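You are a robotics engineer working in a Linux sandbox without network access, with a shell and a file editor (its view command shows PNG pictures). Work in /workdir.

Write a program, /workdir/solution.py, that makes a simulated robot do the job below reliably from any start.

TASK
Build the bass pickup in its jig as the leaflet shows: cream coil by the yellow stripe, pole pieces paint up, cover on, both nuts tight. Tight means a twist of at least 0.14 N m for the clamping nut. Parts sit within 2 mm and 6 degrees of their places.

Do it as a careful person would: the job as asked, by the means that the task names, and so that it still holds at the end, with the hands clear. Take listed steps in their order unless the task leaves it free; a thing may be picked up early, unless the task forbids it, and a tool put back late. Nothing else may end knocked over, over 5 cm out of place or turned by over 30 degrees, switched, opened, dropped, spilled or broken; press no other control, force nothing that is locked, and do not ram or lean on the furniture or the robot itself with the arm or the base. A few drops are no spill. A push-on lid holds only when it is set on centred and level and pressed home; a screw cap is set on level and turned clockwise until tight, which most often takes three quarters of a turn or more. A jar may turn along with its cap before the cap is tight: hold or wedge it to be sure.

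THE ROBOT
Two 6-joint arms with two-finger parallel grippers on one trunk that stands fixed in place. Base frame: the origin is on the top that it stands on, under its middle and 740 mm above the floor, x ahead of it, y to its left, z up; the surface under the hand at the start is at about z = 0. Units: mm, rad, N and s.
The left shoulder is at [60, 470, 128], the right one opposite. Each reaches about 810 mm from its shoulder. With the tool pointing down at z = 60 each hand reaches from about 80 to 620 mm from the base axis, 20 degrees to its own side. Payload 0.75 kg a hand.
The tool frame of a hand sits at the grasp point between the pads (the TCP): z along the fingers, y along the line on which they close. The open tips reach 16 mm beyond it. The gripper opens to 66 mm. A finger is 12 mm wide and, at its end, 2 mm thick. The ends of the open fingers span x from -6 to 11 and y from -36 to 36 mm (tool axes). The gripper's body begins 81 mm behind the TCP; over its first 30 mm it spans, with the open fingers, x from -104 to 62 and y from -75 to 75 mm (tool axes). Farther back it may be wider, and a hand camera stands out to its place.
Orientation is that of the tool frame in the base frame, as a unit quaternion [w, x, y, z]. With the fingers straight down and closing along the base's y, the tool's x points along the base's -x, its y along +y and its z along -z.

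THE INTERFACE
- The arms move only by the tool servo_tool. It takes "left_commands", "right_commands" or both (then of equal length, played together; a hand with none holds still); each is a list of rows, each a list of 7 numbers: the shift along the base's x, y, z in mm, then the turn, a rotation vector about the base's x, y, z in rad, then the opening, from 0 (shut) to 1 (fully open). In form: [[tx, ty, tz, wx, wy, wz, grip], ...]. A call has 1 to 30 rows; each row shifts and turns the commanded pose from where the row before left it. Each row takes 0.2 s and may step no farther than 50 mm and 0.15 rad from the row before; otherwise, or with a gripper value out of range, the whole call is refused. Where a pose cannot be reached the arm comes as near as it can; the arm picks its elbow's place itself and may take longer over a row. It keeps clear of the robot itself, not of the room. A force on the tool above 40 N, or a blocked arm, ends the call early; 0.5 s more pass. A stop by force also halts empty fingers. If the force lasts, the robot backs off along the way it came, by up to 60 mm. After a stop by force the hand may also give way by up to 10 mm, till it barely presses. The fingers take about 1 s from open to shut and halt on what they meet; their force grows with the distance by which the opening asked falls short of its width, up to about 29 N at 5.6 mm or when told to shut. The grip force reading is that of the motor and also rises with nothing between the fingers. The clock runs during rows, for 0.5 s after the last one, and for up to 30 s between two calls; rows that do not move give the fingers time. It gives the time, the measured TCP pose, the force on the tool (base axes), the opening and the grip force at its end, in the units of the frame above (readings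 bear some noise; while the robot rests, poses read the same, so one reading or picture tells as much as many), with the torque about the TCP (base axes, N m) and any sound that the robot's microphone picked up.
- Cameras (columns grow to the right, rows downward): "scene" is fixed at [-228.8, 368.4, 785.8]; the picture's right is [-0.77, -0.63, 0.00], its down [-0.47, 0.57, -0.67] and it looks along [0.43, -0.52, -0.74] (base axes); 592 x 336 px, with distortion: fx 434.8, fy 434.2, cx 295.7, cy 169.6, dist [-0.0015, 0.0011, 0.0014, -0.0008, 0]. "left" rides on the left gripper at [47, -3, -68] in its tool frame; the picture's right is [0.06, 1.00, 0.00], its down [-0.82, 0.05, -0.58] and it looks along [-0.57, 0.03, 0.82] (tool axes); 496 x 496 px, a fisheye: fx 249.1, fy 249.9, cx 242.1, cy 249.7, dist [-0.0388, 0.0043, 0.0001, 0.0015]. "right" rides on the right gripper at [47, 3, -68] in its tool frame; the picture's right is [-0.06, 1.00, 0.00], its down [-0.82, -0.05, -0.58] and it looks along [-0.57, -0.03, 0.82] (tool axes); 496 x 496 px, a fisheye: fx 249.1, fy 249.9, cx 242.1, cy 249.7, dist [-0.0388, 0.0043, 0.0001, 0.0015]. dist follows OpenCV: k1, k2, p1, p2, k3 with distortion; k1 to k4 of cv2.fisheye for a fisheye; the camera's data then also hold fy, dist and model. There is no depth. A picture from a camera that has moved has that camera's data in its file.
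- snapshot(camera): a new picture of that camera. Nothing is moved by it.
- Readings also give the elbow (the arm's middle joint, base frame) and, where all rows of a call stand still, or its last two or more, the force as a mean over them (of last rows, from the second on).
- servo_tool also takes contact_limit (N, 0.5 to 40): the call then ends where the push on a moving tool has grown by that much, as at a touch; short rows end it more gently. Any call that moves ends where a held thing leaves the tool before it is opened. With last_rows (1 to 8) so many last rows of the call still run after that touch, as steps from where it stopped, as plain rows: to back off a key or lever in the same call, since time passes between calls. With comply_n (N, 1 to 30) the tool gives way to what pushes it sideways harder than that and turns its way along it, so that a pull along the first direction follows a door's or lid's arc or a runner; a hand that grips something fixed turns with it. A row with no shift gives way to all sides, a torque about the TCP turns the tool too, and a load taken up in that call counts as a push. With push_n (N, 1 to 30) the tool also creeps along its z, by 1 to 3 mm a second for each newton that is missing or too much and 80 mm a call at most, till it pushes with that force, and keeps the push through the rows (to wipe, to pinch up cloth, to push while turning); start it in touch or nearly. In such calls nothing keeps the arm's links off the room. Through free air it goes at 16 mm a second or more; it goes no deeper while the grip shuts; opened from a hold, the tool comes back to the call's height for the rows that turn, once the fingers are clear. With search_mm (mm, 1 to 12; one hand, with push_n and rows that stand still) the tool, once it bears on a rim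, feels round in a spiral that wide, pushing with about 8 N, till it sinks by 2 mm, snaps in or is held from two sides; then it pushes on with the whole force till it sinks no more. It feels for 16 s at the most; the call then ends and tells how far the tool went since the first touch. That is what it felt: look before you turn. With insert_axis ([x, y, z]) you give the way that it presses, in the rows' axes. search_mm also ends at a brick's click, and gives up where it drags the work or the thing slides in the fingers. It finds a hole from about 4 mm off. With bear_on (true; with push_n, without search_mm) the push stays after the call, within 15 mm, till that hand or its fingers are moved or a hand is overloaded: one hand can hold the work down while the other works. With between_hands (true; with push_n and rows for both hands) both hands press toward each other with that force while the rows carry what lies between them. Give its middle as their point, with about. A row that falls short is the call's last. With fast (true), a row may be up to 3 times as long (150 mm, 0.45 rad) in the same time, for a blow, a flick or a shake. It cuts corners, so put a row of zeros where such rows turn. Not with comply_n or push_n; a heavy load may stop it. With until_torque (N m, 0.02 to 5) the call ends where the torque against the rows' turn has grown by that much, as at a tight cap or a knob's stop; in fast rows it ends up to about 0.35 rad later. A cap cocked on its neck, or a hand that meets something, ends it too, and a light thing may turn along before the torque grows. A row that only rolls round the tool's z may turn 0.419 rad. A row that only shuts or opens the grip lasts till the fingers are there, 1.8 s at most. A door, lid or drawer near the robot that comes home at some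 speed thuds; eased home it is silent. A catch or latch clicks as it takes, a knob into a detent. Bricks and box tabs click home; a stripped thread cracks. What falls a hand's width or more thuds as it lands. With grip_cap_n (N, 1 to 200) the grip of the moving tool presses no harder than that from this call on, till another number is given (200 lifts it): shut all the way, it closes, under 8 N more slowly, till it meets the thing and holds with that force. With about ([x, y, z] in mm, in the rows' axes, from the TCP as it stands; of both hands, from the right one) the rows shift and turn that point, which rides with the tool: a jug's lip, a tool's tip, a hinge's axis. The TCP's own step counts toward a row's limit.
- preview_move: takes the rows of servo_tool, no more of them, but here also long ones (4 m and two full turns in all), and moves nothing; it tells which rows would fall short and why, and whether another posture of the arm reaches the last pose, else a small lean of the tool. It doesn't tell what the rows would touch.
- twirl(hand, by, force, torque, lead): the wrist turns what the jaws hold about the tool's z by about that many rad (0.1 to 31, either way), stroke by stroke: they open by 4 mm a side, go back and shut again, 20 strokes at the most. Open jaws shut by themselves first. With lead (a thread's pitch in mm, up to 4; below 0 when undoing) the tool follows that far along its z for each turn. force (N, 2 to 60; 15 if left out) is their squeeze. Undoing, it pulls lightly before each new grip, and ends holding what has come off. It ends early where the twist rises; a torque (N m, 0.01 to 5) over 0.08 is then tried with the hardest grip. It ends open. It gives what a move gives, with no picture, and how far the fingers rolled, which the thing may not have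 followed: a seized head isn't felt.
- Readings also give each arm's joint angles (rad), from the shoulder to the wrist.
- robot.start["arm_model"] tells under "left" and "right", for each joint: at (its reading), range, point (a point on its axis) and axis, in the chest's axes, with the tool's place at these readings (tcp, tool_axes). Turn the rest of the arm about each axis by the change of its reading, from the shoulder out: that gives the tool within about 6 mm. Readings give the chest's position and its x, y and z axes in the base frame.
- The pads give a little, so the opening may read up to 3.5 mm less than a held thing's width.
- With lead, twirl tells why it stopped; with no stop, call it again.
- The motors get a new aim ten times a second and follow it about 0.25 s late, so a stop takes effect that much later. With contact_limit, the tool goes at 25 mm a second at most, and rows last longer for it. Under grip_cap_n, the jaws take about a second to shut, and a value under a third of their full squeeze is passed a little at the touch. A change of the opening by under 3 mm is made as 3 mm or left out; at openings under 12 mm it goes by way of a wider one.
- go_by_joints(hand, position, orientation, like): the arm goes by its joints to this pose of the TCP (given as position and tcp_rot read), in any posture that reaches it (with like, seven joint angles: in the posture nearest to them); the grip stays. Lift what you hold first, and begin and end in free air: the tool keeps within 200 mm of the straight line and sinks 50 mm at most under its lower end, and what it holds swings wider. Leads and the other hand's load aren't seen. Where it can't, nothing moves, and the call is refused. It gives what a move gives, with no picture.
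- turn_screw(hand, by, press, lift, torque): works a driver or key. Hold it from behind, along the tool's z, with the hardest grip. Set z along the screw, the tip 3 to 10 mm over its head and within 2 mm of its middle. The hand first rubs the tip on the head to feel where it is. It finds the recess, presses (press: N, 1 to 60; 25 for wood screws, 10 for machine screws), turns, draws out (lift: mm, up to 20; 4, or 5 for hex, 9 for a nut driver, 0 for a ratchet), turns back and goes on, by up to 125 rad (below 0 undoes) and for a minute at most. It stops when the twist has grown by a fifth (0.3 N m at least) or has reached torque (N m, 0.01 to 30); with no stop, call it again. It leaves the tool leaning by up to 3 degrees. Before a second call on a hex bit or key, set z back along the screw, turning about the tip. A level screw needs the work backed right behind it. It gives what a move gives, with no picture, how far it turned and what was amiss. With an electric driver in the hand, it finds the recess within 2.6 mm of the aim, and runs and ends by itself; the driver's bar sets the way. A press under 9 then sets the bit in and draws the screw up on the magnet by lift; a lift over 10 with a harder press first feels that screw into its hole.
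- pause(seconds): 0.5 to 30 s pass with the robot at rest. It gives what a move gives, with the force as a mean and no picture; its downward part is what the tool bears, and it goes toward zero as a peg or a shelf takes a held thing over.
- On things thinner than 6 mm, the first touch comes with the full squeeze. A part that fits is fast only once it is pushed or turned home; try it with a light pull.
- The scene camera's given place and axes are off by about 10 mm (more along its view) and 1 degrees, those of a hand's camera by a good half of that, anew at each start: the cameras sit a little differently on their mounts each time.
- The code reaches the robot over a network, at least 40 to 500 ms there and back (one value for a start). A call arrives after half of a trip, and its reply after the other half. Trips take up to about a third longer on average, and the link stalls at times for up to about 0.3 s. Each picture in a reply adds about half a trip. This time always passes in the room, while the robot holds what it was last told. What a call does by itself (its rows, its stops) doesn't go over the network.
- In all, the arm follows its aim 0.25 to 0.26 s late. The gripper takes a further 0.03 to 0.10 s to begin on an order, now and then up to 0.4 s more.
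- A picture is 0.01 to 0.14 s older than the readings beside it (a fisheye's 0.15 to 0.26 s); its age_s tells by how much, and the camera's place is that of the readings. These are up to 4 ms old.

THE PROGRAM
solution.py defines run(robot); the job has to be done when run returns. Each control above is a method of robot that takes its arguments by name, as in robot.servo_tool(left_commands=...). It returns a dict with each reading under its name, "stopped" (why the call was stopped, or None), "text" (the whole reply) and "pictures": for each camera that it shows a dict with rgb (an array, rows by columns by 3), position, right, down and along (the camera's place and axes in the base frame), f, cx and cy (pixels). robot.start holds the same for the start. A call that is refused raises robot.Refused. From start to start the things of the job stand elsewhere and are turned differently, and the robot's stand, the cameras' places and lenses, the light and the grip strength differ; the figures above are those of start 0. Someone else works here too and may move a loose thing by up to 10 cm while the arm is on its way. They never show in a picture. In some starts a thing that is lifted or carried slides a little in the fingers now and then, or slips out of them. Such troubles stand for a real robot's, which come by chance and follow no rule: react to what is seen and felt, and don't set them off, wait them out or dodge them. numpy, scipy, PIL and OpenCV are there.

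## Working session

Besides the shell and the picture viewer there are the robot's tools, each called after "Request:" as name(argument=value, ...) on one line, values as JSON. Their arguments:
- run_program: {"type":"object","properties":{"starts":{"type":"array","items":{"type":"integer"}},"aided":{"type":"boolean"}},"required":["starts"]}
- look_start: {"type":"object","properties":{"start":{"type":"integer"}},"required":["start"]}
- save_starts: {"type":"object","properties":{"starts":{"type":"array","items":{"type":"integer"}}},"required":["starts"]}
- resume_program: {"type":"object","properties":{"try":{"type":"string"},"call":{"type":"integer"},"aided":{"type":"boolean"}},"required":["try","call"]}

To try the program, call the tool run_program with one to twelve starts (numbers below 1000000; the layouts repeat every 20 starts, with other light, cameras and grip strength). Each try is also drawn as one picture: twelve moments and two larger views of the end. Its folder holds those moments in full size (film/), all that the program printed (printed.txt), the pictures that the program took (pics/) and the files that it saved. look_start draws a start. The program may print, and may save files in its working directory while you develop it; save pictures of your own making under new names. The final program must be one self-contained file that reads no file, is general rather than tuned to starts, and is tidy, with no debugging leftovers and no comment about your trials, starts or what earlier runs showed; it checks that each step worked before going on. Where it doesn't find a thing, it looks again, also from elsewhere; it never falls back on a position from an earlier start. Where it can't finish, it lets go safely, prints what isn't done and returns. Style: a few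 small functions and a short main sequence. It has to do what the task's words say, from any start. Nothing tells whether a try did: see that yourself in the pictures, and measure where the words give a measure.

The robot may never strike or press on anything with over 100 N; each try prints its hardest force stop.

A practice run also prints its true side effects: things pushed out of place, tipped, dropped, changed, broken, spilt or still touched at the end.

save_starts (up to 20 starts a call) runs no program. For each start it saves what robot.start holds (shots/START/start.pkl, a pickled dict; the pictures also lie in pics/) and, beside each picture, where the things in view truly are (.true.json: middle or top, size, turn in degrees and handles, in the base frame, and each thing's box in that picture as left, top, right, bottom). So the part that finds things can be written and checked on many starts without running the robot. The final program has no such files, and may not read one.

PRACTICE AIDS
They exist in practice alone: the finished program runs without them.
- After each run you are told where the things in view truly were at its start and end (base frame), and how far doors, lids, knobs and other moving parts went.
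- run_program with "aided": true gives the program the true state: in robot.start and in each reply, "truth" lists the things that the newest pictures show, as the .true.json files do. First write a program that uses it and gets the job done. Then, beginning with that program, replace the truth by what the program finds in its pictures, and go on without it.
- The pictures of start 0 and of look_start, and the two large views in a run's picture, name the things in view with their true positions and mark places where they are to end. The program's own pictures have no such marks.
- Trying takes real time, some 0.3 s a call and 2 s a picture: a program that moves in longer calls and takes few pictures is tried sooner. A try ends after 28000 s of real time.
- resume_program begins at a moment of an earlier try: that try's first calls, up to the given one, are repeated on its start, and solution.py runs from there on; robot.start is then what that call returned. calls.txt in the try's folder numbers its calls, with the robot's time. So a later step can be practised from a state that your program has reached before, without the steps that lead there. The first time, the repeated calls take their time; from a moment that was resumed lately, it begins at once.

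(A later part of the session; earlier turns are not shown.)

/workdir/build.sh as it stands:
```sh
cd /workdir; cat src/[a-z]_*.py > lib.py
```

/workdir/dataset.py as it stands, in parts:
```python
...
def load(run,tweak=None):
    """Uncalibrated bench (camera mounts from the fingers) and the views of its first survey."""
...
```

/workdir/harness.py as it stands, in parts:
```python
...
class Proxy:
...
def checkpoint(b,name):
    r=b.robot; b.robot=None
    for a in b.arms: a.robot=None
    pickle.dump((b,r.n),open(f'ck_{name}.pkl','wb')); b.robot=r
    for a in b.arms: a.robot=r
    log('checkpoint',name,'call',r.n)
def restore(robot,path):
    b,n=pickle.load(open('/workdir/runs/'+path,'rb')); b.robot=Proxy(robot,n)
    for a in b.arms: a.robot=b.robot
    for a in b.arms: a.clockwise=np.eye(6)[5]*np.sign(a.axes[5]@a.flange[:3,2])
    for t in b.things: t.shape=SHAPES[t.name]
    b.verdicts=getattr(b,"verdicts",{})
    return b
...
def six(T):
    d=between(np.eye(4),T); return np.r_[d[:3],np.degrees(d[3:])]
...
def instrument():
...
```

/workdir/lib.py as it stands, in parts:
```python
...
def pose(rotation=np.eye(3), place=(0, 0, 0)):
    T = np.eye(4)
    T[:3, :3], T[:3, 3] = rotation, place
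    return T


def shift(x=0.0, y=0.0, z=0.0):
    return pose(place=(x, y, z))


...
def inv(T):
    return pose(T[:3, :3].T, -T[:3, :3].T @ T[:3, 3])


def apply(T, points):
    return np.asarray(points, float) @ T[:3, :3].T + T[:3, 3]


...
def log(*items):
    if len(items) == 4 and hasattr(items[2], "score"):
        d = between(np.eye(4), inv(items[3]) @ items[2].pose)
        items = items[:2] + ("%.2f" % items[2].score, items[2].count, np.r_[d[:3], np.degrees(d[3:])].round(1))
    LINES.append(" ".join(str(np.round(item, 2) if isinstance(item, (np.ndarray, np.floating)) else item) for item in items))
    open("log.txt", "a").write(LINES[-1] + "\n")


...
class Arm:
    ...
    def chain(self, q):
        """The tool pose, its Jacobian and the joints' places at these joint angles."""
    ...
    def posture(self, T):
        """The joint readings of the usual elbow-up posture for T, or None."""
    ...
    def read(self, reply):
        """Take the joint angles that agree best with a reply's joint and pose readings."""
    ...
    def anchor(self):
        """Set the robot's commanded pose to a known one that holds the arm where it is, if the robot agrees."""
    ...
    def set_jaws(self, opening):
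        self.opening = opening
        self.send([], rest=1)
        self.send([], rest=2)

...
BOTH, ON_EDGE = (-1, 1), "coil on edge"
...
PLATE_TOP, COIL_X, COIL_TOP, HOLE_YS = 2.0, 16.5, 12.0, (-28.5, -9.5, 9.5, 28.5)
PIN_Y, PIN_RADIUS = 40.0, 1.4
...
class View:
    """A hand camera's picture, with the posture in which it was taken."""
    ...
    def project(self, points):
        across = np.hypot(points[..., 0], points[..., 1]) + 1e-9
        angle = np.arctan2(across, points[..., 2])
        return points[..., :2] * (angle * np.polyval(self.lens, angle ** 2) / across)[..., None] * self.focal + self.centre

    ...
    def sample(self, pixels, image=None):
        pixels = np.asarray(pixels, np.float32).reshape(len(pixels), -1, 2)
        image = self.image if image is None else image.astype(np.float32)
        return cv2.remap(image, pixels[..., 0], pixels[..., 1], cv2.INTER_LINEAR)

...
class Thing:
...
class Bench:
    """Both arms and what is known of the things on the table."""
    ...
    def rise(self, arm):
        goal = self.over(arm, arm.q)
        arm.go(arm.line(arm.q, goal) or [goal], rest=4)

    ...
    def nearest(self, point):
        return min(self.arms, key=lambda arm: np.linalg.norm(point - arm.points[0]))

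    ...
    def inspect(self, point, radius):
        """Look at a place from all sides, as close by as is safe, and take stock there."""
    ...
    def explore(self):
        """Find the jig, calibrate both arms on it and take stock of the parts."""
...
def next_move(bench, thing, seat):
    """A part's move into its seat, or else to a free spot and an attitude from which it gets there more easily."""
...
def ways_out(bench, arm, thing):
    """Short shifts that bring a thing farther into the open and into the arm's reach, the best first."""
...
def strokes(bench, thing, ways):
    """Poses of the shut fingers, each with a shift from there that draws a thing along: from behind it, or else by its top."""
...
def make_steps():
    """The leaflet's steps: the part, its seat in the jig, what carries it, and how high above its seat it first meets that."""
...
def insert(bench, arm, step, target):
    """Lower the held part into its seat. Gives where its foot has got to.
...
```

View /workdir/tmp/s.png

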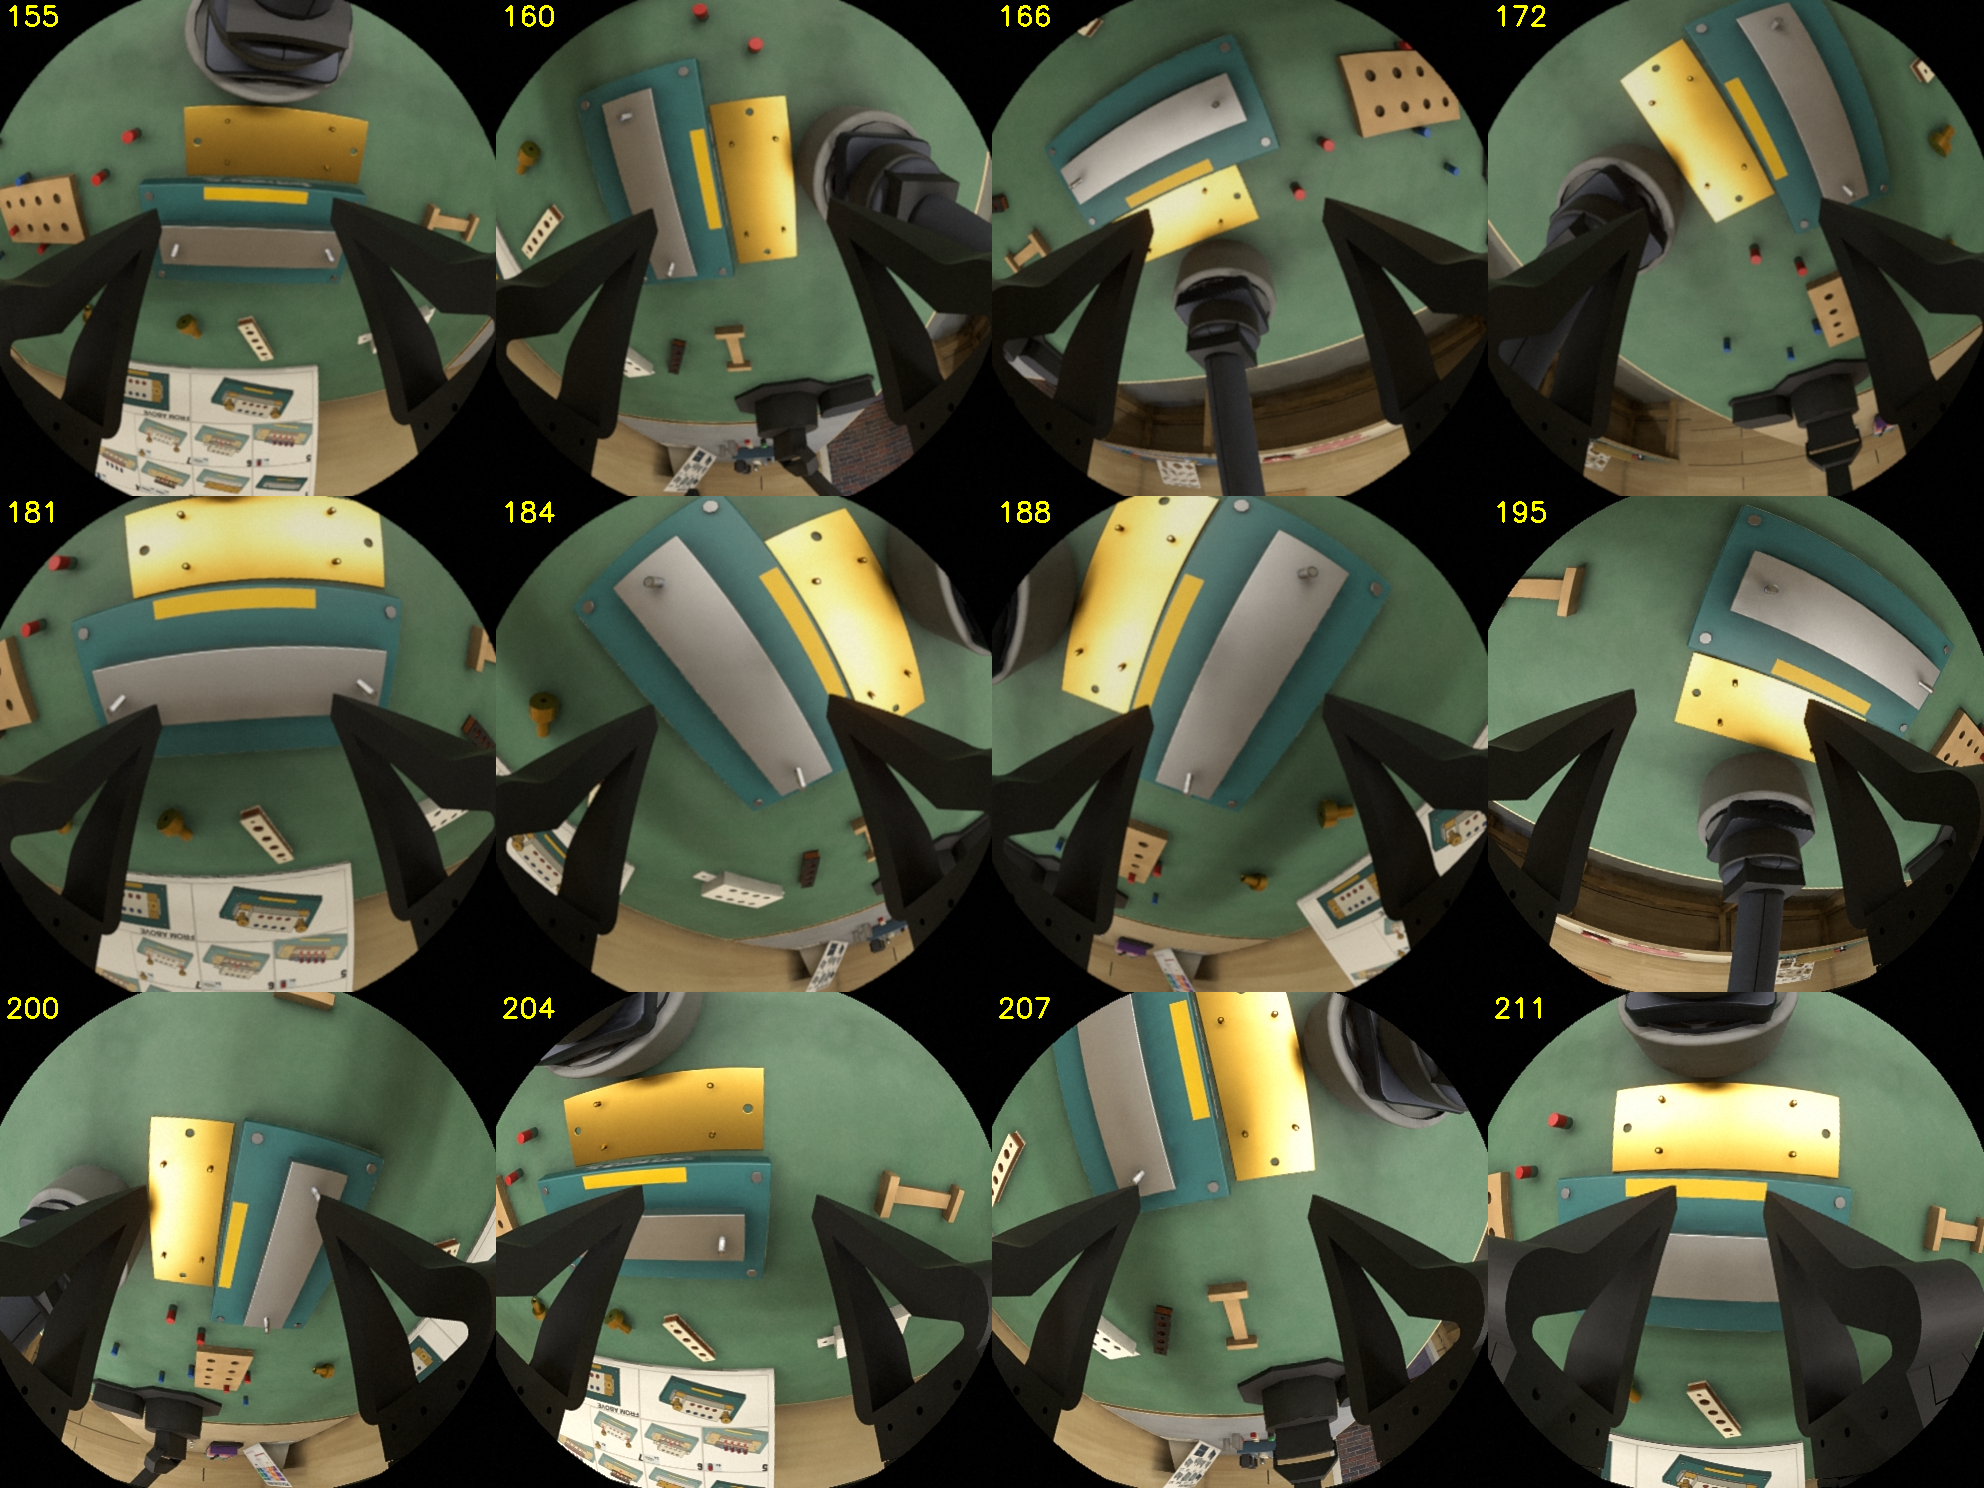

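```bash
cd /workdir; cat src/c_shapes.py; sed -n '/^def spot_flat/,/^def /p;/^def flat_/,/^def /p;/^def possible/,/^def /p;/^def play_of/,/^def /p' src/e_finding.py
```

```text
# -------------------------------------------------------------------- shapes

BOTH, ON_EDGE = (-1, 1), "coil on edge"
BLOCK_TOP, STUD_TOP, STUD_Y = 28.0, 45.0, 63.0
PLATE_TOP, COIL_X, COIL_TOP, HOLE_YS = 2.0, 16.5, 12.0, (-28.5, -9.5, 9.5, 28.5)
PIN_Y, PIN_RADIUS = 40.0, 1.4
POLE_LENGTH, NUT_LENGTH, RACK_FLOOR = 20.0, 30.0, 4.0


class Shape:
    """A thing's edges, for fitting it to pictures, and the boxes and drums that it fills."""

    def __init__(self):
        self.points, self.tangents = np.zeros((0, 3)), np.zeros((0, 3))
        self.boxes, self.drums, self.outlined = [], [], []

    def add(self, points, tangents):
        self.points, self.tangents = np.vstack([self.points, points]), np.vstack([self.tangents, tangents])

    def line(self, a, b, count):
        self.add(np.linspace(a, b, count + 2)[1:-1], np.tile(unit(np.subtract(b, a)), (count, 1)))

    def ring(self, x, y, z, radius, count=14):
        way = circle(count)
        self.add([x, y, z] + radius * way, np.cross(Z, way))

    def outline(self, x0, x1, y0, y1, z):
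        for y in (y0, y1):
            self.line((x0, y, z), (x1, y, z), int((x1 - x0) / 4) + 2)
        for x in (x0, x1):
            self.line((x, y0, z), (x, y1, z), int((y1 - y0) / 4) + 2)

    def block(self, half_x, half_y, top):
        self.outline(-half_x, half_x, -half_y, half_y, top)
        self.boxes.append(np.array([[-half_x, -half_y, 0], [half_x, half_y, top]]))

    def drum(self, radius, bottom, top, count=20):
        self.ring(0, 0, top, radius, count)
        self.ring(0, 0, bottom, radius, count)
        self.drums.append((radius, bottom, top))
        self.outlined.append((radius, bottom, top))

    def edges(self, eye):
        """Edge points and their directions, with the drums' outlines as seen from the eye."""
        points, tangents = [self.points], [self.tangents]
        for radius, bottom, top in self.outlined:
            spread = np.arccos(min(radius / (np.hypot(*eye[:2]) + 1e-9), 1))
            for angle in np.arctan2(eye[1], eye[0]) + spread * np.array(BOTH):
                side = radius * np.cos(angle), radius * np.sin(angle)
                points.append(np.linspace([*side, bottom], [*side, top], 9)[1:-1])
                tangents.append(np.tile(Z, (7, 1)))
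        return np.vstack(points), np.vstack(tangents)

    def hides(self, eye, points, margin=-0.15):
        """Which points the thing hides from the eye."""
        ray = points - eye + 1e-9
        hidden = np.zeros(len(points), bool)
        for low, high in self.boxes:
            a, b = (low - margin - eye) / ray, (high + margin - eye) / ray
            enter, leave = np.minimum(a, b).max(1), np.maximum(a, b).min(1)
            hidden |= (enter < leave) & (enter < 1) & (leave > 0)
        for radius, bottom, top in self.drums:
            square, half = (ray[:, :2] ** 2).sum(1), ray[:, :2] @ eye[:2]
            root = np.sqrt(np.maximum(half ** 2 - square * (eye[:2] @ eye[:2] - (radius + margin) ** 2), 0))
            a, b = (bottom - margin - eye[2]) / ray[:, 2], (top + margin - eye[2]) / ray[:, 2]
            enter = np.maximum((-half - root) / square, np.minimum(a, b))
            leave = np.minimum((-half + root) / square, np.maximum(a, b))
            hidden |= (enter < leave) & (enter < 1) & (leave > 0)
        return hidden

    def distance(self, points):
        """How far points lie outside the thing."""
        gaps = [np.abs(points - (low + high) / 2) - (high - low) / 2 for low, high in self.boxes]
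        gaps += [np.c_[np.hypot(points[:, 0], points[:, 1]) - radius, np.abs(points[:, 2] - (low + top) / 2) - (top - low) / 2]
                 for radius, low, top in self.drums]
        return np.min([np.linalg.norm(np.maximum(gap, 0), axis=1) + np.minimum(gap.max(1), 0) for gap in gaps], 0)

    def solids(self):
        """The corner points of each convex piece."""
        return [np.array(list(itertools.product(*box.T))) for box in self.boxes] + [
            np.vstack([radius * circle(16) + z * Z for z in ends]) for radius, *ends in self.drums]

    def corners(self):
        return np.vstack(self.solids())

    def size(self):
        return np.ptp(self.corners, axis=0)


def circle(count):
    angles = np.arange(count) * 2 * np.pi / count
    return np.c_[np.cos(angles), np.sin(angles), np.zeros(count)]


def make_shapes():
    """All shapes stand on z = 0 with their length along y; poles and nuts have their axis along z."""
    shapes = {name: Shape() for name in ("jig", "rack", "stand", "plate", "coil", ON_EDGE, "cover", "pole", "nut")}
    jig, rack, stand, plate, coil, on_edge, cover, pole, nut = shapes.values()
    jig.block(48.8, 93.6, 15.5)
    jig.block(18.8, 77.5, BLOCK_TOP)
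    jig.outline(-47.0, -36.7, -40, 40, 17.4)
    rack.block(35.9, 67.4, 12.2)
    stand.block(8, 40, 4)
    stand.boxes += [np.array([[-18, y, 0], [18, y + 10, 14]]) for y in (-50, 40)]
    plate.block(28.4, 73, PLATE_TOP)
    coil.block(9.1, 46, COIL_TOP)
    cover.block(28.6, 50.1, 19.1)
    cover.boxes.append(np.array([[-11.1, -73.2, 0], [11.1, 73.2, 2]]))
    for y in HOLE_YS:
        coil.ring(0, y, COIL_TOP, 4.65)
    for end in BOTH:
        plate.ring(0, end * STUD_Y, PLATE_TOP, 2.8)
        coil.ring(0, end * PIN_Y, COIL_TOP, 1.95, 8)
        cover.ring(0, end * STUD_Y, 2, 2.76)
        cover.line((-11.1, end * 73.2, 2), (11.1, end * 73.2, 2), 8)
        for side in BOTH:
            jig.ring(side * 39.9, end * 84.7, 17.8, 3.35, 10)
            plate.ring(side * COIL_X, end * PIN_Y, 8.6, PIN_RADIUS, 6)
            cover.line((side * 11.1, end * 50.1, 2), (side * 11.1, end * 73.2, 2), 8)
            for y in (9.5, 28.5):
                cover.ring(side * COIL_X, end * y, 19.1, 5.1)
            for y in (15, 45):
                rack.ring(side * 16, end * y, 12.2, 5.34, 10)
    on_edge.boxes.append(np.array([[-6, -46, 0], [6, 46, 18]]))
    on_edge.outline(-4, 4, -45, 45, 18)
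    pole.drum(4.5, 0, 9.6, 12)
    pole.drum(4.55, 9.6, POLE_LENGTH, 28)
    nut.drum(5.5, 0, 20, 12)
    nut.drum(11.8, 20, NUT_LENGTH, 28)
    for z in (0, NUT_LENGTH):
        nut.ring(0, 0, z, 2.65, 12)
    return shapes


SHAPES = make_shapes()


def finger_edges(width):
    """The sharp edges of both fingers, in the tool frame."""
    fingers = Shape()
    for side in BOTH:
        near, far, far_root, outer, outer_root = (np.array([[7.76, 0, 16], [-1.43, -0.1, 15.9], [-23.5, 6.1, -45.2], [
            8.49, 1.4, 16], [17.9, 22.5, -31.4]]) + width / 2 * Y) * [1, side, 1]
        fingers.line(near, far, 8)
        fingers.line(far, far_root, 24)
        fingers.line(outer, outer_root, 24)
    return fingers


def finger_slices(width, side, count):
    """The corners of one finger's cross-sections from its tip to its root, in the tool frame."""
    depths, far, near, inner, outer = np.array([[-72, -30, 26, 9, 45], [-44, -23.5, 26, 6.1, 31], [
        -36.7, -20.5, 19, 5.3, 25], [16, -1.5, 8.5, 0, 1.8]]).T
    return np.array([[(np.interp(z, depths, x), side * (width / 2 + np.interp(z, depths, y)), z)
                      for x in (far, near) for y in (inner, outer)] for z in np.linspace(16, -72, count)])


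@functools.cache
def gripper_points(width):
    """Points that outline the gripper and the wrist, in the tool frame."""
    fingers = [finger_slices(width, side, 19).reshape(-1, 3) for side in BOTH]
    body = [(x, y, z) for x in np.linspace(-104, 62, 7) for y in np.linspace(-75, 75, 5) for z in (-81, -111)]
    camera = [(x, y, -62) for x in (40, 62) for y in (-18, 18)]
    return np.vstack(fingers + [body, camera] + [50 * circle(8) - depth * Z for depth in (160, 220)])


def robot_bodies(arms):
    """The camera mast and the arms' feet, as (shape, pose)."""
    foot, tube, base = Shape(), Shape(), Shape()
    foot.drums, tube.drums = [(50, 0, 44), (40, 44, 90)], [(26, 0, 600)]
    base.drums = [(104, 0, 22), (68, 0, 190)]
    base.boxes = [np.array([[-190, -50, 0], [0, 50, 60]]), np.array([[-80, -98, 0], [80, 98, 80]])]
    return [(foot, np.eye(4)), (tube, shift(z=70) @ turn(Y, -16))] + [(base, shift(*arm.points[0, :2])) for arm in arms]
def play_of(name, place):
    if name in ROUND:
        return STANDING if abs(place[2, 2]) > 0.9 else LYING
    return ON_TABLE if place[2, 2] > 0.9995 else np.multiply(ASKEW, [1, 1, 1, 1, 0.02 if name == ON_EDGE else 1, 1])


def overlap(view, masks, kind, place):
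def possible(thing, known):
    """Whether a thing can be at its place: not out at the table's near edge, nor floating, nor inside another thing."""
    near = [other for other in known if other.covers(thing.middle, thing.shape.size[1] / 2)]
    inside = any(other.shape.distance(apply(inv(other.pose), [thing.middle]))[0] < -1
                 or other.name == "cover" and other.covers(thing.middle, 5) and thing.top < other.top - 3 for other in near)
    floating = thing.bottom > max([REST_HEIGHT[thing.name]] + [other.top for other in near]) + 16
    jig = next(other for other in known if other.name == "jig")
    return thing.middle[0] > jig.middle[0] - 300 and not inside and not floating


def spot_flat(views, masks, kind, ground, known, before):
def spot_flat(views, masks, kind, ground, known, before):
    """The rack, the baseplate, a coil or the cover, however it lies: a list of one, or of none."""
    name, best, found = KINDS.get(kind, kind), 0.66, []
    for form, paint in [(name, kind)] + [(ON_EDGE, "copper")] * (name == "coil"):
        for middle in rough_poses(views, masks, kind, ground, known, before):
            score, place = fit_views(views, form, middle, known)
            thing = Thing(kind, place, form)
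            log("   flat", kind, form, score, painted(views, masks, paint, thing), possible(thing, known), place[:3, 3], place)
            if score > best and painted(views, masks, paint, thing) > 0.2 and possible(thing, known):
                best, found = score, [thing]
            if best > 0.85:
                return found
    return found


class Ground:
    """A map of what stands ahead of the robot and is too big to be a part: the leaflet and the mat's rim."""

    CELL, CORNER, SIZE = 4.0, np.array([180, -700]), (150, 350)

    def __init__(self):
        self.cells = np.c_[np.argwhere(np.ones(self.SIZE)) * self.CELL + self.CORNER, np.zeros(np.prod(self.SIZE))]
        self.open, self.distance = self.cells[:, 0] < 200, np.full(self.SIZE, 999.0)

    def add(self, views, masks, things):
        for view in views:
            seen = apply(inv(view.camera), self.cells)
            bare = cv2.morphologyEx(np.uint8(view.usable & ~masks[view]["any"] & (view.tints()[2] > -0.8)),
                                    cv2.MORPH_OPEN, np.ones((7, 7), np.uint8))
            shown = view.sample(view.project(seen).reshape(*self.SIZE, 2), bare).ravel() > 0.9
            self.open |= shown & (np.linalg.norm(seen, axis=1) < 600)
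        for thing in things:
            self.open |= thing.shape.distance(apply(inv(thing.pose), self.cells + thing.pose[2, 3] * Z)) < 14
        taken = cv2.morphologyEx(np.uint8(~self.open).reshape(self.SIZE), cv2.MORPH_OPEN,
                                 cv2.getStructuringElement(cv2.MORPH_ELLIPSE, (15, 15)))
        labels = cv2.connectedComponents(taken)[1]
        taken &= np.isin(labels, labels[-1])
        self.distance = self.CELL * (cv2.distanceTransform(1 - taken, cv2.DIST_L2, 5) - cv2.distanceTransform(taken, cv2.DIST_L2, 5))

    def room(self, points):
        """How far points lie from those things, which lean back as the leaflet does."""
        feet = points[:, :2] - 0.45 * points[:, 2:] * [1, 0]
        index = np.int32(np.round((feet - self.CORNER) / self.CELL))
        inside = np.clip(index, 0, np.subtract(self.SIZE, 1))
        return self.distance[inside[:, 0], inside[:, 1]] + self.CELL * np.maximum(-index[:, 0], 0)
```

```bash
cd /workdir; sh build.sh; cat > solution.py <<'E'
import sys; sys.path.insert(0,'/workdir')
import harness, lib
harness.instrument()
def run(robot):
    b=lib.Bench(harness.Proxy(robot)); b.explore()
E
sed -n '/^class View/,$p' src/d_vision.py; sed -n '/^class Thing/,/^def /p;/^def fit_views/,/^def /p;/^def rough_poses/,/^def /p;/^def painted/,/^def /p;/^def level(/,/^def /p' src/e_finding.py; sed -n 1,14p src/e_finding.py
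```

```text
class View:
    """A hand camera's picture, with the posture in which it was taken."""

    def __init__(self, arm, picture):
        self.arm, self.q, self.width = arm, arm.q, arm.width
        self.focal, self.centre = np.array([picture["f"], picture["fy"]]), np.array([picture["cx"], picture["cy"]])
        self.lens = np.r_[picture["dist"][::-1], 1]
        self.image = cv2.GaussianBlur(unbloomed(picture["rgb"]), (0, 0), 0.7)
        self.rim = cv2.circle(np.zeros(self.image.shape[:2], np.uint8), self.centre.astype(int).tolist(), 265, 1, -1) > 0
        self.update()

    def update(self):
        """Place the camera by the arm's present calibration and mask out the fingers."""
        self.tool = self.arm.true_pose(self.q)
        self.camera = self.tool @ self.arm.mount()
        pieces = [piece for side in BOTH for slices in [finger_slices(self.width, side, 13)]
                  for piece in np.concatenate([slices[1:], slices[:-1]], 1)]
        fingers = self.silhouette(pieces, inv(self.arm.mount()))
        self.usable = self.rim & (cv2.dilate(fingers.astype(np.uint8), np.ones((5, 5), np.uint8)) == 0)

    def project(self, points):
        across = np.hypot(points[..., 0], points[..., 1]) + 1e-9
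        angle = np.arctan2(across, points[..., 2])
        return points[..., :2] * (angle * np.polyval(self.lens, angle ** 2) / across)[..., None] * self.focal + self.centre

    def ground(self, pixels, z):
        """Where the pixels' rays meet the level z."""
        flat = (pixels - self.centre) / self.focal
        bent = angle = np.linalg.norm(flat, axis=-1) + 1e-9
        for _ in range(6):
            angle = bent / np.polyval(self.lens, angle ** 2)
        rays = np.c_[flat * (np.sin(angle) / bent)[:, None], np.cos(angle)] @ self.camera[:3, :3].T
        return self.camera[:3, 3] + rays * ((z - self.camera[2, 3]) / np.minimum(rays[:, 2], -1e-3))[:, None]

    def sample(self, pixels, image=None):
        pixels = np.asarray(pixels, np.float32).reshape(len(pixels), -1, 2)
        image = self.image if image is None else image.astype(np.float32)
        return cv2.remap(image, pixels[..., 0], pixels[..., 1], cv2.INTER_LINEAR)

    def silhouette(self, solids, T):
        mask = np.zeros(self.rim.shape, np.uint8)
        for corners in solids:
            cv2.fillConvexPoly(mask, cv2.convexHull(np.int32(self.project(apply(T, corners)) * 8)), 1, shift=3)
        return mask > 0

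    def tints(self):
        """Log red and blue over green, and log brightness, each against the mat's."""
        light = np.log(self.image + 8)
        tints = np.dstack([light[..., 0] - light[..., 1], light[..., 2] - light[..., 1], light.mean(2)])
        green = self.usable & (tints[..., 0] < -0.08) & (tints[..., 1] < -0.1)
        return np.moveaxis(tints - np.median(tints[green if green.any() else self.rim], 0), 2, 0)

    def match(self, shape, T, reach, others):
        """For each visible edge point, the nearest strong edge across it within reach (pixels)."""
        eye = inv(T)[:3, 3]
        points, tangents = shape.edges(eye)
        pixels = self.project(apply(T, points))
        shown = ~shape.hides(eye, points) & (self.sample(pixels, self.usable)[:, 0] > 0.99)
        for other, place in others:
            shown &= ~other.hides(inv(place)[:3, 3], apply(inv(place) @ T, points), 0.7)
        if shown.sum() < 10:
            return None
        points, pixels = points[shown], pixels[shown]
        along = unit(self.project(apply(T, points + 0.1 * tangents[shown])) - pixels)
        across, steps = along[:, ::-1] * [-1, 1], np.arange(-reach - 1, reach + 1.1, 0.5)
        line = pixels[:, None] + steps[:, None] * across[:, None]
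        profile = sum(self.sample(line + offset * along[:, None]) for offset in (-0.8, 0, 0.8)) / 3
        slope = np.linalg.norm(profile[:, 2:] - profile[:, :-2], axis=-1)
        before, middle, after, steps = slope[:, :-2], slope[:, 1:-1], slope[:, 2:], steps[2:-2]
        merit = ((middle >= after) & (middle > before)) * np.minimum(middle, 25) * np.exp(-(steps / reach) ** 2)
        best = np.arange(len(points)), merit.argmax(1)
        bend = np.minimum(before[best] - 2 * middle[best] + after[best], -1e-6)
        offset = steps[best[1]] + 0.5 * np.clip(0.5 * (before[best] - after[best]) / bend, -1, 1)
        return points, pixels + offset[:, None] * across, across, np.clip((middle[best] - 2) / 8, 0, 1) * (merit[best] > 0)

    def misses(self, T, points, pixels, across, strength):
        """How far matched edge points miss their edges, how that changes with the pose, and how sure each match is."""
        seen = apply(T, points)
        error = ((self.project(seen) - pixels) * across).sum(1)
        slope = ((self.project(seen[:, None] + 1e-3 * T[:3, :3].T) - pixels[:, None]) * across[:, None]).sum(2)
        slope = (slope - error[:, None]) / 1e-3
        return error, np.c_[slope, np.cross(points, slope)], strength

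    def fit(self, shape, start, play, reaches=(8, 5, 3, 2, 2), others=(), partners=()):
        """Fit a shape's pose in the camera frame to the edges in this picture and in those of the partner views.

        play is how far (mm, rad; in the shape's frame) it may be from start. others hide it."""
        T, prior = start, np.diag(1 / np.square(play))
        frames = {view: inv(view.camera) @ self.camera for view in (self, *partners)}
        for reach in reaches:
            matches = {view: view.match(shape, frame @ T, reach, [(other, frame @ place) for other, place in others])
                       for view, frame in frames.items()}
            if matches[self] is None:
                return Fit(start, np.float64(0), 0, np.diag(np.square(play)))
            for power in (1, 1, 2):
                error, J, strength = map(np.concatenate, zip(*(view.misses(frames[view] @ T, *found)
                                                               for view, found in matches.items() if found)))
                weight = strength / (1 + (4 * error / reach) ** 2) ** power
                H = J.T @ (J * weight[:, None]) + prior
                T = T @ motion(-np.linalg.solve(H, J.T @ (weight * error) + prior @ between(np.eye(4), inv(start) @ T)))
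        good = (strength > 0.2) & (np.abs(error) < 0.8)
        return Fit(T, good.mean(), good.sum(), np.linalg.inv(H))


Fit = collections.namedtuple("Fit", "pose score count spread")
class Thing:
    def __init__(self, kind, place, name=None):
        self.kind, self.pose, self.name = kind, place, name or KINDS.get(kind, kind)
        self.shape, self.done = SHAPES[self.name], False

    @property
    def middle(self):
        return apply(self.pose, self.shape.size * Z / 2)

    @property
    def top(self):
        return apply(self.pose, self.shape.corners)[:, 2].max()

    @property
    def bottom(self):
        return apply(self.pose, self.shape.corners)[:, 2].min()

    @property
    def upright(self):
        return self.pose[2, 2] > 0.7 and self.name != ON_EDGE

    def covers(self, point, margin):
        """Whether a point lies over or under the thing."""
        return self.shape.distance(apply(inv(self.pose), [[*point[:2], self.pose[2, 3] + 1]]))[0] < margin

    def same(self, other):
        return other.kind == self.kind and self.covers(other.middle, 3)


def blobs(mask, least):
def level(things, point):
    """The height of the surface under a point."""
    return max([0] + [thing.pose[2, 3] + high[2] for thing in things for low, high in thing.shape.boxes
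                      if (np.abs(apply(inv(thing.pose), point) - (low + high) / 2) < (high - low) / 2)[:2].all()])


def attitudes(name, flat):
def fit_views(views, name, middle, others):
    """Fit a shape, from a rough pose of its middle, to the four views that show it best. Gives their agreement and the pose."""
    def shown(view):
        points = apply(inv(view.camera) @ middle, shape.points)
        return view.sample(view.project(points), view.usable).mean() ** 2 / np.linalg.norm(points.mean(0))

    def fit(view, place, *options, partners=()):
        to_camera = inv(view.camera)
        return view.fit(shape, to_camera @ place, *options, [(other.shape, to_camera @ other.pose) for other in others], partners)

    def settle(start, play):
        if name == ON_EDGE:
            start = start @ turn(Y, np.degrees(np.arctan2(start[2, 0], start[2, 2])))
        place = views[0].camera @ fit(views[0], start, play, (9, 6, 4, 3), partners=views[1:]).pose
        fits = [fit(view, place, NUDGED, (4, 2, 2)) for view in views]
        return np.mean(sorted(fit.score * (fit.count > 25) for fit in fits)[-3:]) * (place[2, 2] > 0.7), place

    shape, height = SHAPES[name], REST_HEIGHT[name]
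    views, foot = sorted(views, key=shown, reverse=True)[:4], middle @ shift(z=-shape.size[2] / 2)
    flat, place = settle(levelled(foot, height), [8, 8, 0.05, 0.001, 0.001, 0.2])
    play = play_of(name, turn(X, 10))
    best = max((settle(start, play) for start in (foot, levelled(foot, foot[2, 3]))), key=lambda choice: choice[0])
    nudges = [nudge for way in BOTH for nudge in (shift(y=10 * way), shift(y=19 * way), shift(z=7 * way), turn(Y, 15 * way))]
    for nudge in nudges * 2:
        if 0.3 < best[0] < 0.9 and flat < 0.8:
            best = max(best, settle(best[1] @ nudge, play), key=lambda choice: choice[0])
    if apply(best[1], shape.corners)[:, 2].max() < shape.size[2] + 2.5:
        best = best[0], levelled(best[1], 0)
    return max(best, (flat + 0.12, levelled(place, height)), key=lambda choice: choice[0])


def rough_poses(views, masks, kind, ground, known, before):
def rough_poses(views, masks, kind, ground, known, before):
    """Where the middle of a flat thing may be: by its outline on the bare mat, as it was last seen, and by its paint."""
    name, middles = KINDS.get(kind, kind), []
    sights = [sight for view in views for sight in sight_flat(view, name, masks[view]["any"], [8, 8, 2, 0.02, 0.02, 0.2])]
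    for view, _, fit in sorted(sights, key=lambda sight: np.linalg.norm(sight.fit.pose[:3, 3]) / sight.fit.score ** 4):
        middle = view.camera @ fit.pose @ shift(z=SHAPES[name].size[2] / 2)
        if all(np.linalg.norm(middle - other) > 15 for other in middles):
            middles.append(middle)
            yield middle
    yield from (thing.pose @ shift(z=thing.shape.size[2] / 2) for thing in before if thing.kind == kind)
    paints = {view: masks[view][kind] | masks[view]["copper"] & (name == "coil") for view in views}
    yield from cover_paint(views, paints, name, ground, known)


def painted(views, masks, paint, thing):
def painted(views, masks, paint, thing):
    """The share of the views in which the middle of a thing's top has this colour."""
    face = apply(thing.pose, [(0, y, thing.shape.size[2]) for y in (-19, 0, 19)])
    shares = [[view.sample(view.project(apply(inv(view.camera), face)), mask).mean() for mask in (masks[view][paint], view.usable)]
              for view in views]
    coloured, usable = np.sum(shares, 0)
    return coloured / (usable + 0.1)


def possible(thing, known):


# ------------------------------------------------- finding things, calibrating

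KINDS = {"cream": "coil", "black": "coil", "red": "pole", "blue": "pole"}
ROUND = ("pole", "nut")
REST_HEIGHT = {"jig": 0, "rack": 0, "plate": 14, "coil": 0, ON_EDGE: 0, "cover": 0}
# How far a pose may be off, in mm and rad along and about its own axes.
FREE = [15, 15, 15, 0.1, 0.1, 0.2]
ON_TABLE, ASKEW = [8, 8, 0.8, 0.005, 0.005, 0.2], [8, 8, 4, 0.08, 0.12, 0.2]
STANDING, LYING = [4, 4, 0.6, 0.004, 0.004, 0.001], [0.4, 4, 4, 0.2, 0.005, 0.001]
TUMBLED, NUDGED = [4, 4, 4, 0.3, 0.3, 0.001], [1, 1, 1, 0.01, 0.01, 0.01]
ERROR_SIZES = np.r_[np.radians([1, 0.7, 0.7, 2, 2, 1.5, 0.15]), 7, 7, 7, np.radians([0.7] * 3)]
```

Request:
run_program(starts=[114,115])

```text
start 114: the program ran to its end; ended at 146 s after 91 calls; force stops 0; side effects: none; picture: runs/106_start114/film.png
truly, at the start (base frame, mm): pickup baseplate middle [183.0, 285.0, 18.0], turned -90.0 degrees; pickup coil middle [302.0, 229.0, 6.0], turned 87.0 degrees; pole piece middle [143.0, -134.0, 10.0], turned -110.0 degrees; pole piece middle [70.0, -115.0, 10.0], turned -47.0 degrees; pole piece middle [71.0, 6.0, 10.0], turned 42.0 degrees; pole piece middle [204.0, -230.0, 14.0], turned -90.0 degrees; pickup coil middle [327.0, 424.0, 6.0], turned 15.0 degrees; pole piece middle [251.0, -277.0, 10.0], turned 167.0 degrees; pole piece middle [242.0, -76.0, 10.0], turned 123.0 degrees; pole piece middle [263.0, -140.0, 10.0], turned 147.0 degrees; pickup cover middle [439.0, 315.0, 10.0], turned -8.0 degrees; clamping nut middle [369.0, -69.0, 11.0], turned 95.0 degrees; clamping nut middle [311.0, -84.0, 11.0], turned 128.0 degrees; leaflet middle [522.0, -17.0, 133.0], turned -88.0 degrees
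truly, at the end (base frame, mm): pickup baseplate middle [183.0, 285.0, 18.0], turned -90.0 degrees; pickup coil middle [302.0, 229.0, 6.0], turned 87.0 degrees; pole piece middle [143.0, -134.0, 10.0], turned -110.0 degrees; pole piece middle [70.0, -115.0, 10.0], turned -47.0 degrees; pole piece middle [71.0, 6.0, 10.0], turned 42.0 degrees; pole piece middle [204.0, -230.0, 14.0], turned -90.0 degrees; pickup coil middle [327.0, 424.0, 6.0], turned 15.0 degrees; pole piece middle [251.0, -277.0, 10.0], turned 167.0 degrees; pole piece middle [242.0, -76.0, 10.0], turned 123.0 degrees; pole piece middle [263.0, -140.0, 10.0], turned 147.0 degrees; pickup cover middle [439.0, 315.0, 10.0], turned -8.0 degrees; clamping nut middle [369.0, -69.0, 11.0], turned 95.0 degrees; clamping nut middle [311.0, -84.0, 11.0], turned 128.0 degrees; leaflet middle [522.0, -17.0, 133.0], turned -88.0 degrees

start 115: the program ran to its end; ended at 157 s after 93 calls; force stops 0; side effects: none; picture: runs/106_start115/film.png
truly, at the start (base frame, mm): pickup baseplate middle [133.0, 235.0, 18.0], turned -90.0 degrees; pickup coil middle [325.0, 18.0, 6.0], turned -156.0 degrees; pole piece middle [180.0, -239.0, 10.0], turned -40.0 degrees; pole piece middle [106.0, -132.0, 10.0], turned -35.0 degrees; pole piece middle [73.0, -97.0, 10.0], turned 93.0 degrees; pole piece middle [154.0, -280.0, 14.0], turned -90.0 degrees; pickup coil middle [224.0, 252.0, 6.0], turned 65.0 degrees; pole piece middle [-18.0, -213.0, 10.0], turned 29.0 degrees; pole piece middle [202.0, -365.0, 10.0], turned -145.0 degrees; pole piece middle [96.0, -238.0, 10.0], turned 146.0 degrees; pole piece middle [47.0, -283.0, 10.0], turned 171.0 degrees; pickup cover middle [321.0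, 248.0, 10.0], turned -70.0 degrees; clamping nut middle [295.0, -65.0, 11.0], turned 29.0 degrees; clamping nut middle [293.0, -212.0, 11.0], turned 169.0 degrees; leaflet middle [516.0, -78.0, 133.0], turned -88.0 degrees
truly, at the end (base frame, mm): pickup baseplate middle [133.0, 235.0, 18.0], turned -90.0 degrees; pickup coil middle [325.0, 18.0, 6.0], turned -156.0 degrees; pole piece middle [180.0, -239.0, 10.0], turned -40.0 degrees; pole piece middle [106.0, -132.0, 10.0], turned -35.0 degrees; pole piece middle [73.0, -97.0, 10.0], turned 93.0 degrees; pole piece middle [154.0, -280.0, 14.0], turned -90.0 degrees; pickup coil middle [224.0, 252.0, 6.0], turned 65.0 degrees; pole piece middle [-18.0, -213.0, 10.0], turned 29.0 degrees; pole piece middle [202.0, -365.0, 10.0], turned -145.0 degrees; pole piece middle [96.0, -238.0, 10.0], turned 146.0 degrees; pole piece middle [47.0, -283.0, 10.0], turned 171.0 degrees; pickup cover middle [321.0, 248.0, 10.0], turned -70.0 degrees; clamping nut middle [295.0, -65.0, 11.0], turned 29.0 degrees; clamping nut middle [293.0, -212.0, 11.0], turned 169.0 degrees; leaflet middle [516.0, -78.0, 133.0], turned -88.0 degrees
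```

```bash
cd /workdir; ls runs/106_start114 runs/106_start115 | tr '\n' ' '; cat > solution.py <<'E'
import sys,os; sys.path.insert(0,'/workdir')
import harness, lib, numpy as np
harness.instrument()
def run(robot):
    s=os.getcwd().split('start')[-1]
    b=harness.restore(robot,f'106_start{s}/ck_explored.pkl')
    for a in b.arms:
        a.read(robot.start); a.command=a.chain(a.q)[0]; a.anchor()
    b.things=[t for t in b.things if t.kind!='plate']
    b.working=b.arms[0]; b.mishaps=[b.working.tool]
    b.working.set_jaws(66); b.rise(b.working)
    b.inspect(np.array([105,128,0.]) if s=='114' else np.array([82,16,0.]),130)
    harness.checkpoint(b,'seen')
    for t in b.things:
        if t.kind=='plate': print(harness.six(t.pose))
E
python - <<'E'
import pickle,sys
sys.path.insert(0,'.')
import lib,numpy as np
np.set_printoptions(precision=2,suppress=True)
b,n=pickle.load(open('runs/106_start114/ck_explored.pkl','rb'))
print(b.arms[0].range)
E
```

```text
runs/106_start114: calls.txt ck_explored.pkl film film.png log.pkl log.txt pics printed.txt solution.py  runs/106_start115: calls.txt ck_explored.pkl film film.png log.pkl log.txt pics printed.txt solution.py [[-3.05  3.05]
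 [-1.82  1.22]
 [ 0.03  3.11]
 [-3.05  3.05]
 [-1.83  2.2 ]
 [-3.05  3.05]]
```

Request:
resume_program(try="105_start114", call=108)

```text
start 114: the program ran to its end; ended at 218 s after 18 calls; force stops 0; side effects: none; picture: runs/107_start114/film.png
truly, at the start (base frame, mm): pickup baseplate middle [183.0, 285.0, 18.0], turned -90.0 degrees; pickup coil middle [302.0, 229.0, 6.0], turned 87.0 degrees; pole piece middle [143.0, -134.0, 10.0], turned -110.0 degrees; pole piece middle [70.0, -115.0, 10.0], turned -47.0 degrees; pole piece middle [71.0, 6.0, 10.0], turned 42.0 degrees; pole piece middle [204.0, -230.0, 14.0], turned -90.0 degrees; pickup coil middle [327.0, 424.0, 6.0], turned 15.0 degrees; pole piece middle [251.0, -277.0, 10.0], turned 167.0 degrees; pole piece middle [242.0, -76.0, 10.0], turned 123.0 degrees; pole piece middle [263.0, -140.0, 10.0], turned 147.0 degrees; pickup cover middle [439.0, 315.0, 10.0], turned -8.0 degrees; clamping nut middle [369.0, -69.0, 11.0], turned 95.0 degrees; clamping nut middle [311.0, -84.0, 11.0], turned 128.0 degrees; leaflet middle [522.0, -17.0, 133.0], turned -88.0 degrees
truly, at the end (base frame, mm): pickup baseplate middle [106.0, 136.0, 4.0], turned -94.0 degrees; pole piece middle [143.0, -134.0, 10.0], turned -110.0 degrees; pole piece middle [70.0, -115.0, 10.0], turned -47.0 degrees; pole piece middle [71.0, 6.0, 10.0], turned 42.0 degrees; pole piece middle [204.0, -230.0, 14.0], turned -90.0 degrees; pickup coil middle [327.0, 424.0, 6.0], turned 15.0 degrees; pole piece middle [251.0, -277.0, 10.0], turned 167.0 degrees; pole piece middle [242.0, -76.0, 10.0], turned 123.0 degrees; pole piece middle [263.0, -140.0, 10.0], turned 147.0 degrees; pickup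 cover middle [439.0, 315.0, 10.0], turned -8.0 degrees; clamping nut middle [369.0, -69.0, 11.0], turned 95.0 degrees; clamping nut middle [311.0, -84.0, 11.0], turned 128.0 degrees; leaflet middle [522.0, -17.0, 133.0], turned -88.0 degrees
[104.76 137.31   5.78  -0.31  -0.16 176.58]
```

Request:
resume_program(try="105_start115", call=118)

```text
start 115: the program ran to its end; ended at 256 s after 25 calls; force stops 0; side effects: none; picture: runs/108_start115/film.png
truly, at the start (base frame, mm): pickup baseplate middle [133.0, 235.0, 18.0], turned -90.0 degrees; pickup coil middle [325.0, 18.0, 6.0], turned -156.0 degrees; pole piece middle [180.0, -239.0, 10.0], turned -40.0 degrees; pole piece middle [106.0, -132.0, 10.0], turned -35.0 degrees; pole piece middle [73.0, -97.0, 10.0], turned 93.0 degrees; pole piece middle [154.0, -280.0, 14.0], turned -90.0 degrees; pickup coil middle [224.0, 252.0, 6.0], turned 65.0 degrees; pole piece middle [-18.0, -213.0, 10.0], turned 29.0 degrees; pole piece middle [202.0, -365.0, 10.0], turned -145.0 degrees; pole piece middle [96.0, -238.0, 10.0], turned 146.0 degrees; pole piece middle [47.0, -283.0, 10.0], turned 171.0 degrees; pickup cover middle [321.0, 248.0, 10.0], turned -70.0 degrees; clamping nut middle [295.0, -65.0, 11.0], turned 29.0 degrees; clamping nut middle [293.0, -212.0, 11.0], turned 169.0 degrees; leaflet middle [516.0, -78.0, 133.0], turned -88.0 degrees
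truly, at the end (base frame, mm): pickup baseplate middle [82.0, 16.0, 4.0], turned -89.0 degrees; pickup coil middle [325.0, 18.0, 6.0], turned -156.0 degrees; pole piece middle [180.0, -239.0, 10.0], turned -40.0 degrees; pole piece middle [106.0, -132.0, 10.0], turned -35.0 degrees; pole piece middle [73.0, -97.0, 10.0], turned 93.0 degrees; pole piece middle [154.0, -280.0, 14.0], turned -90.0 degrees; pickup coil middle [224.0, 252.0, 6.0], turned 65.0 degrees; pole piece middle [-18.0, -213.0, 10.0], turned 29.0 degrees; pole piece middle [202.0, -365.0, 10.0], turned -145.0 degrees; pole piece middle [96.0, -238.0, 10.0], turned 146.0 degrees; pole piece middle [47.0, -283.0, 10.0], turned 171.0 degrees; pickup cover middle [321.0, 248.0, 10.0], turned -70.0 degrees; clamping nut middle [295.0, -65.0, 11.0], turned 29.0 degrees; clamping nut middle [293.0, -212.0, 11.0], turned 169.0 degrees; leaflet middle [516.0, -78.0, 133.0], turned -88.0 degrees
[79.82 14.9   0.    0.    0.    1.39]
```

```bash
cd /workdir; cat > tmp/pins.py <<'E'
import sys,pickle; sys.path.insert(0,'/workdir')
import harness; from harness import *
def entries(run):
    f=open(f'runs/{run}/log.pkl','rb')
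    while True:
        try: yield pickle.load(f)
        except EOFError: return
for run,ck in (('107_start114','seen'),('108_start115','seen'),('106_start114','explored'),('106_start115','explored')):
    b,n=pickle.load(open(f'runs/{run}/ck_{ck}.pkl','rb')); plate=[t for t in b.things if t.kind=='plate'][0]; errs={a.hand:a.errors for a in b.arms}
    print(run)
    for e in entries(run):
        a=b.arms[e['hand']=='right']; a.q=e['q']; a.width=e['width']; v=View(a,e['pic'])
        d=np.linalg.norm(v.camera[:3,3]-plate.middle)
        if d>260: continue
        sharp=cv2.dilate(np.abs(v.image-cv2.GaussianBlur(v.image,(0,0),2.5)).max(2),np.ones((5,5),np.uint8))
        out=[]
        for spots in ([(x*COIL_X,y*PIN_Y,4) for x in BOTH for y in BOTH],[(x*COIL_X,y*PIN_Y/3,2) for x in BOTH for y in BOTH]):
            px=v.project(apply(inv(v.camera)@plate.pose,spots)); out.append((v.sample(px,sharp)[:,0]*(v.sample(px,v.usable)[:,0]>.99)).round().astype(int).tolist())
        print('  ',round(d),out)
b,n=pickle.load(open('runs/108_start115/ck_seen.pkl','rb')); plate=[t for t in b.things if t.kind=='plate'][0]
for a in b.arms: a.barred=lambda p:[False]
arm=b.nearest(plate.middle); ways=ways_out(b,arm,plate); print(np.array(ways))
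for i,(T,w) in enumerate(strokes(b,plate,ways)):
    ok=all(arm.posture(P) is not None for P in (T,shift(*w)@T))
    if ok: print(i,apply(T,[3,0,16]),T[:3,2],T[:3,0],w); break
for dy in (0,20,40,60,80):
    t=Thing('plate',shift(0,dy)@plate.pose); b.things=[x for x in b.things if x.kind!='plate']+[t]; t0=time.time()
    m=next_move(b,t,b.jig.pose@make_steps()[0].seat); print(dy,m.cost,None if m.arm is None else m.target[:3,3],round(time.time()-t0,1))
E
python tmp/pins.py
```

```text
107_start114
   196 [[3, 1, 2, 1], [2, 2, 1, 2]]
   197 [[1, 1, 2, 1], [1, 1, 2, 2]]
   197 [[2, 2, 1, 1], [1, 1, 1, 1]]
   197 [[1, 1, 2, 2], [1, 1, 3, 3]]
108_start115
   228 [[108, 113, 0, 102], [7, 6, 1, 1]]
   226 [[117, 92, 71, 85], [7, 7, 2, 2]]
   196 [[42, 54, 30, 35], [5, 3, 2, 2]]
   206 [[107, 101, 73, 60], [7, 3, 3, 2]]
106_start114
   244 [[44, 30, 20, 11], [2, 1, 1, 1]]
   259 [[56, 59, 17, 49], [2, 1, 1, 1]]
   251 [[14, 23, 7, 34], [1, 1, 1, 1]]
   212 [[0, 0, 0, 0], [0, 0, 0, 0]]
   227 [[0, 0, 0, 0], [0, 0, 0, 0]]
   257 [[0, 0, 98, 0], [0, 0, 1, 2]]
106_start115
   248 [[110, 90, 83, 59], [2, 2, 1, 2]]
   256 [[123, 123, 97, 111], [1, 1, 2, 3]]
   245 [[83, 92, 58, 48], [2, 2, 2, 1]]
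   260 [[72, 45, 42, 41], [2, 2, 1, 2]]
   214 [[0, 0, 0, 0], [0, 0, 0, 0]]
   227 [[0, 0, 0, 0], [0, 0, 0, 0]]
[[-40.     0.     0.  ]
 [ 40.     0.     0.  ]
 [-36.96  15.31   0.  ]
 [ 36.96  15.31   0.  ]
 [-36.96 -15.31   0.  ]
 [ 28.28  28.28   0.  ]]
0 [120.99  14.9   20.  ] [-0.34  0.   -0.94] [-0.94  0.    0.34] [-40.   0.   0.]
0 inf None 0.9
20 inf None 0.8
40 54.07560439292305 [161.51  -1.22  28.  ] 0.8
60 47.75227758484965 [161.51  -1.22  28.  ] 0.7
80 44.81128744460569 [161.51  -1.22  28.  ] 0.6
```

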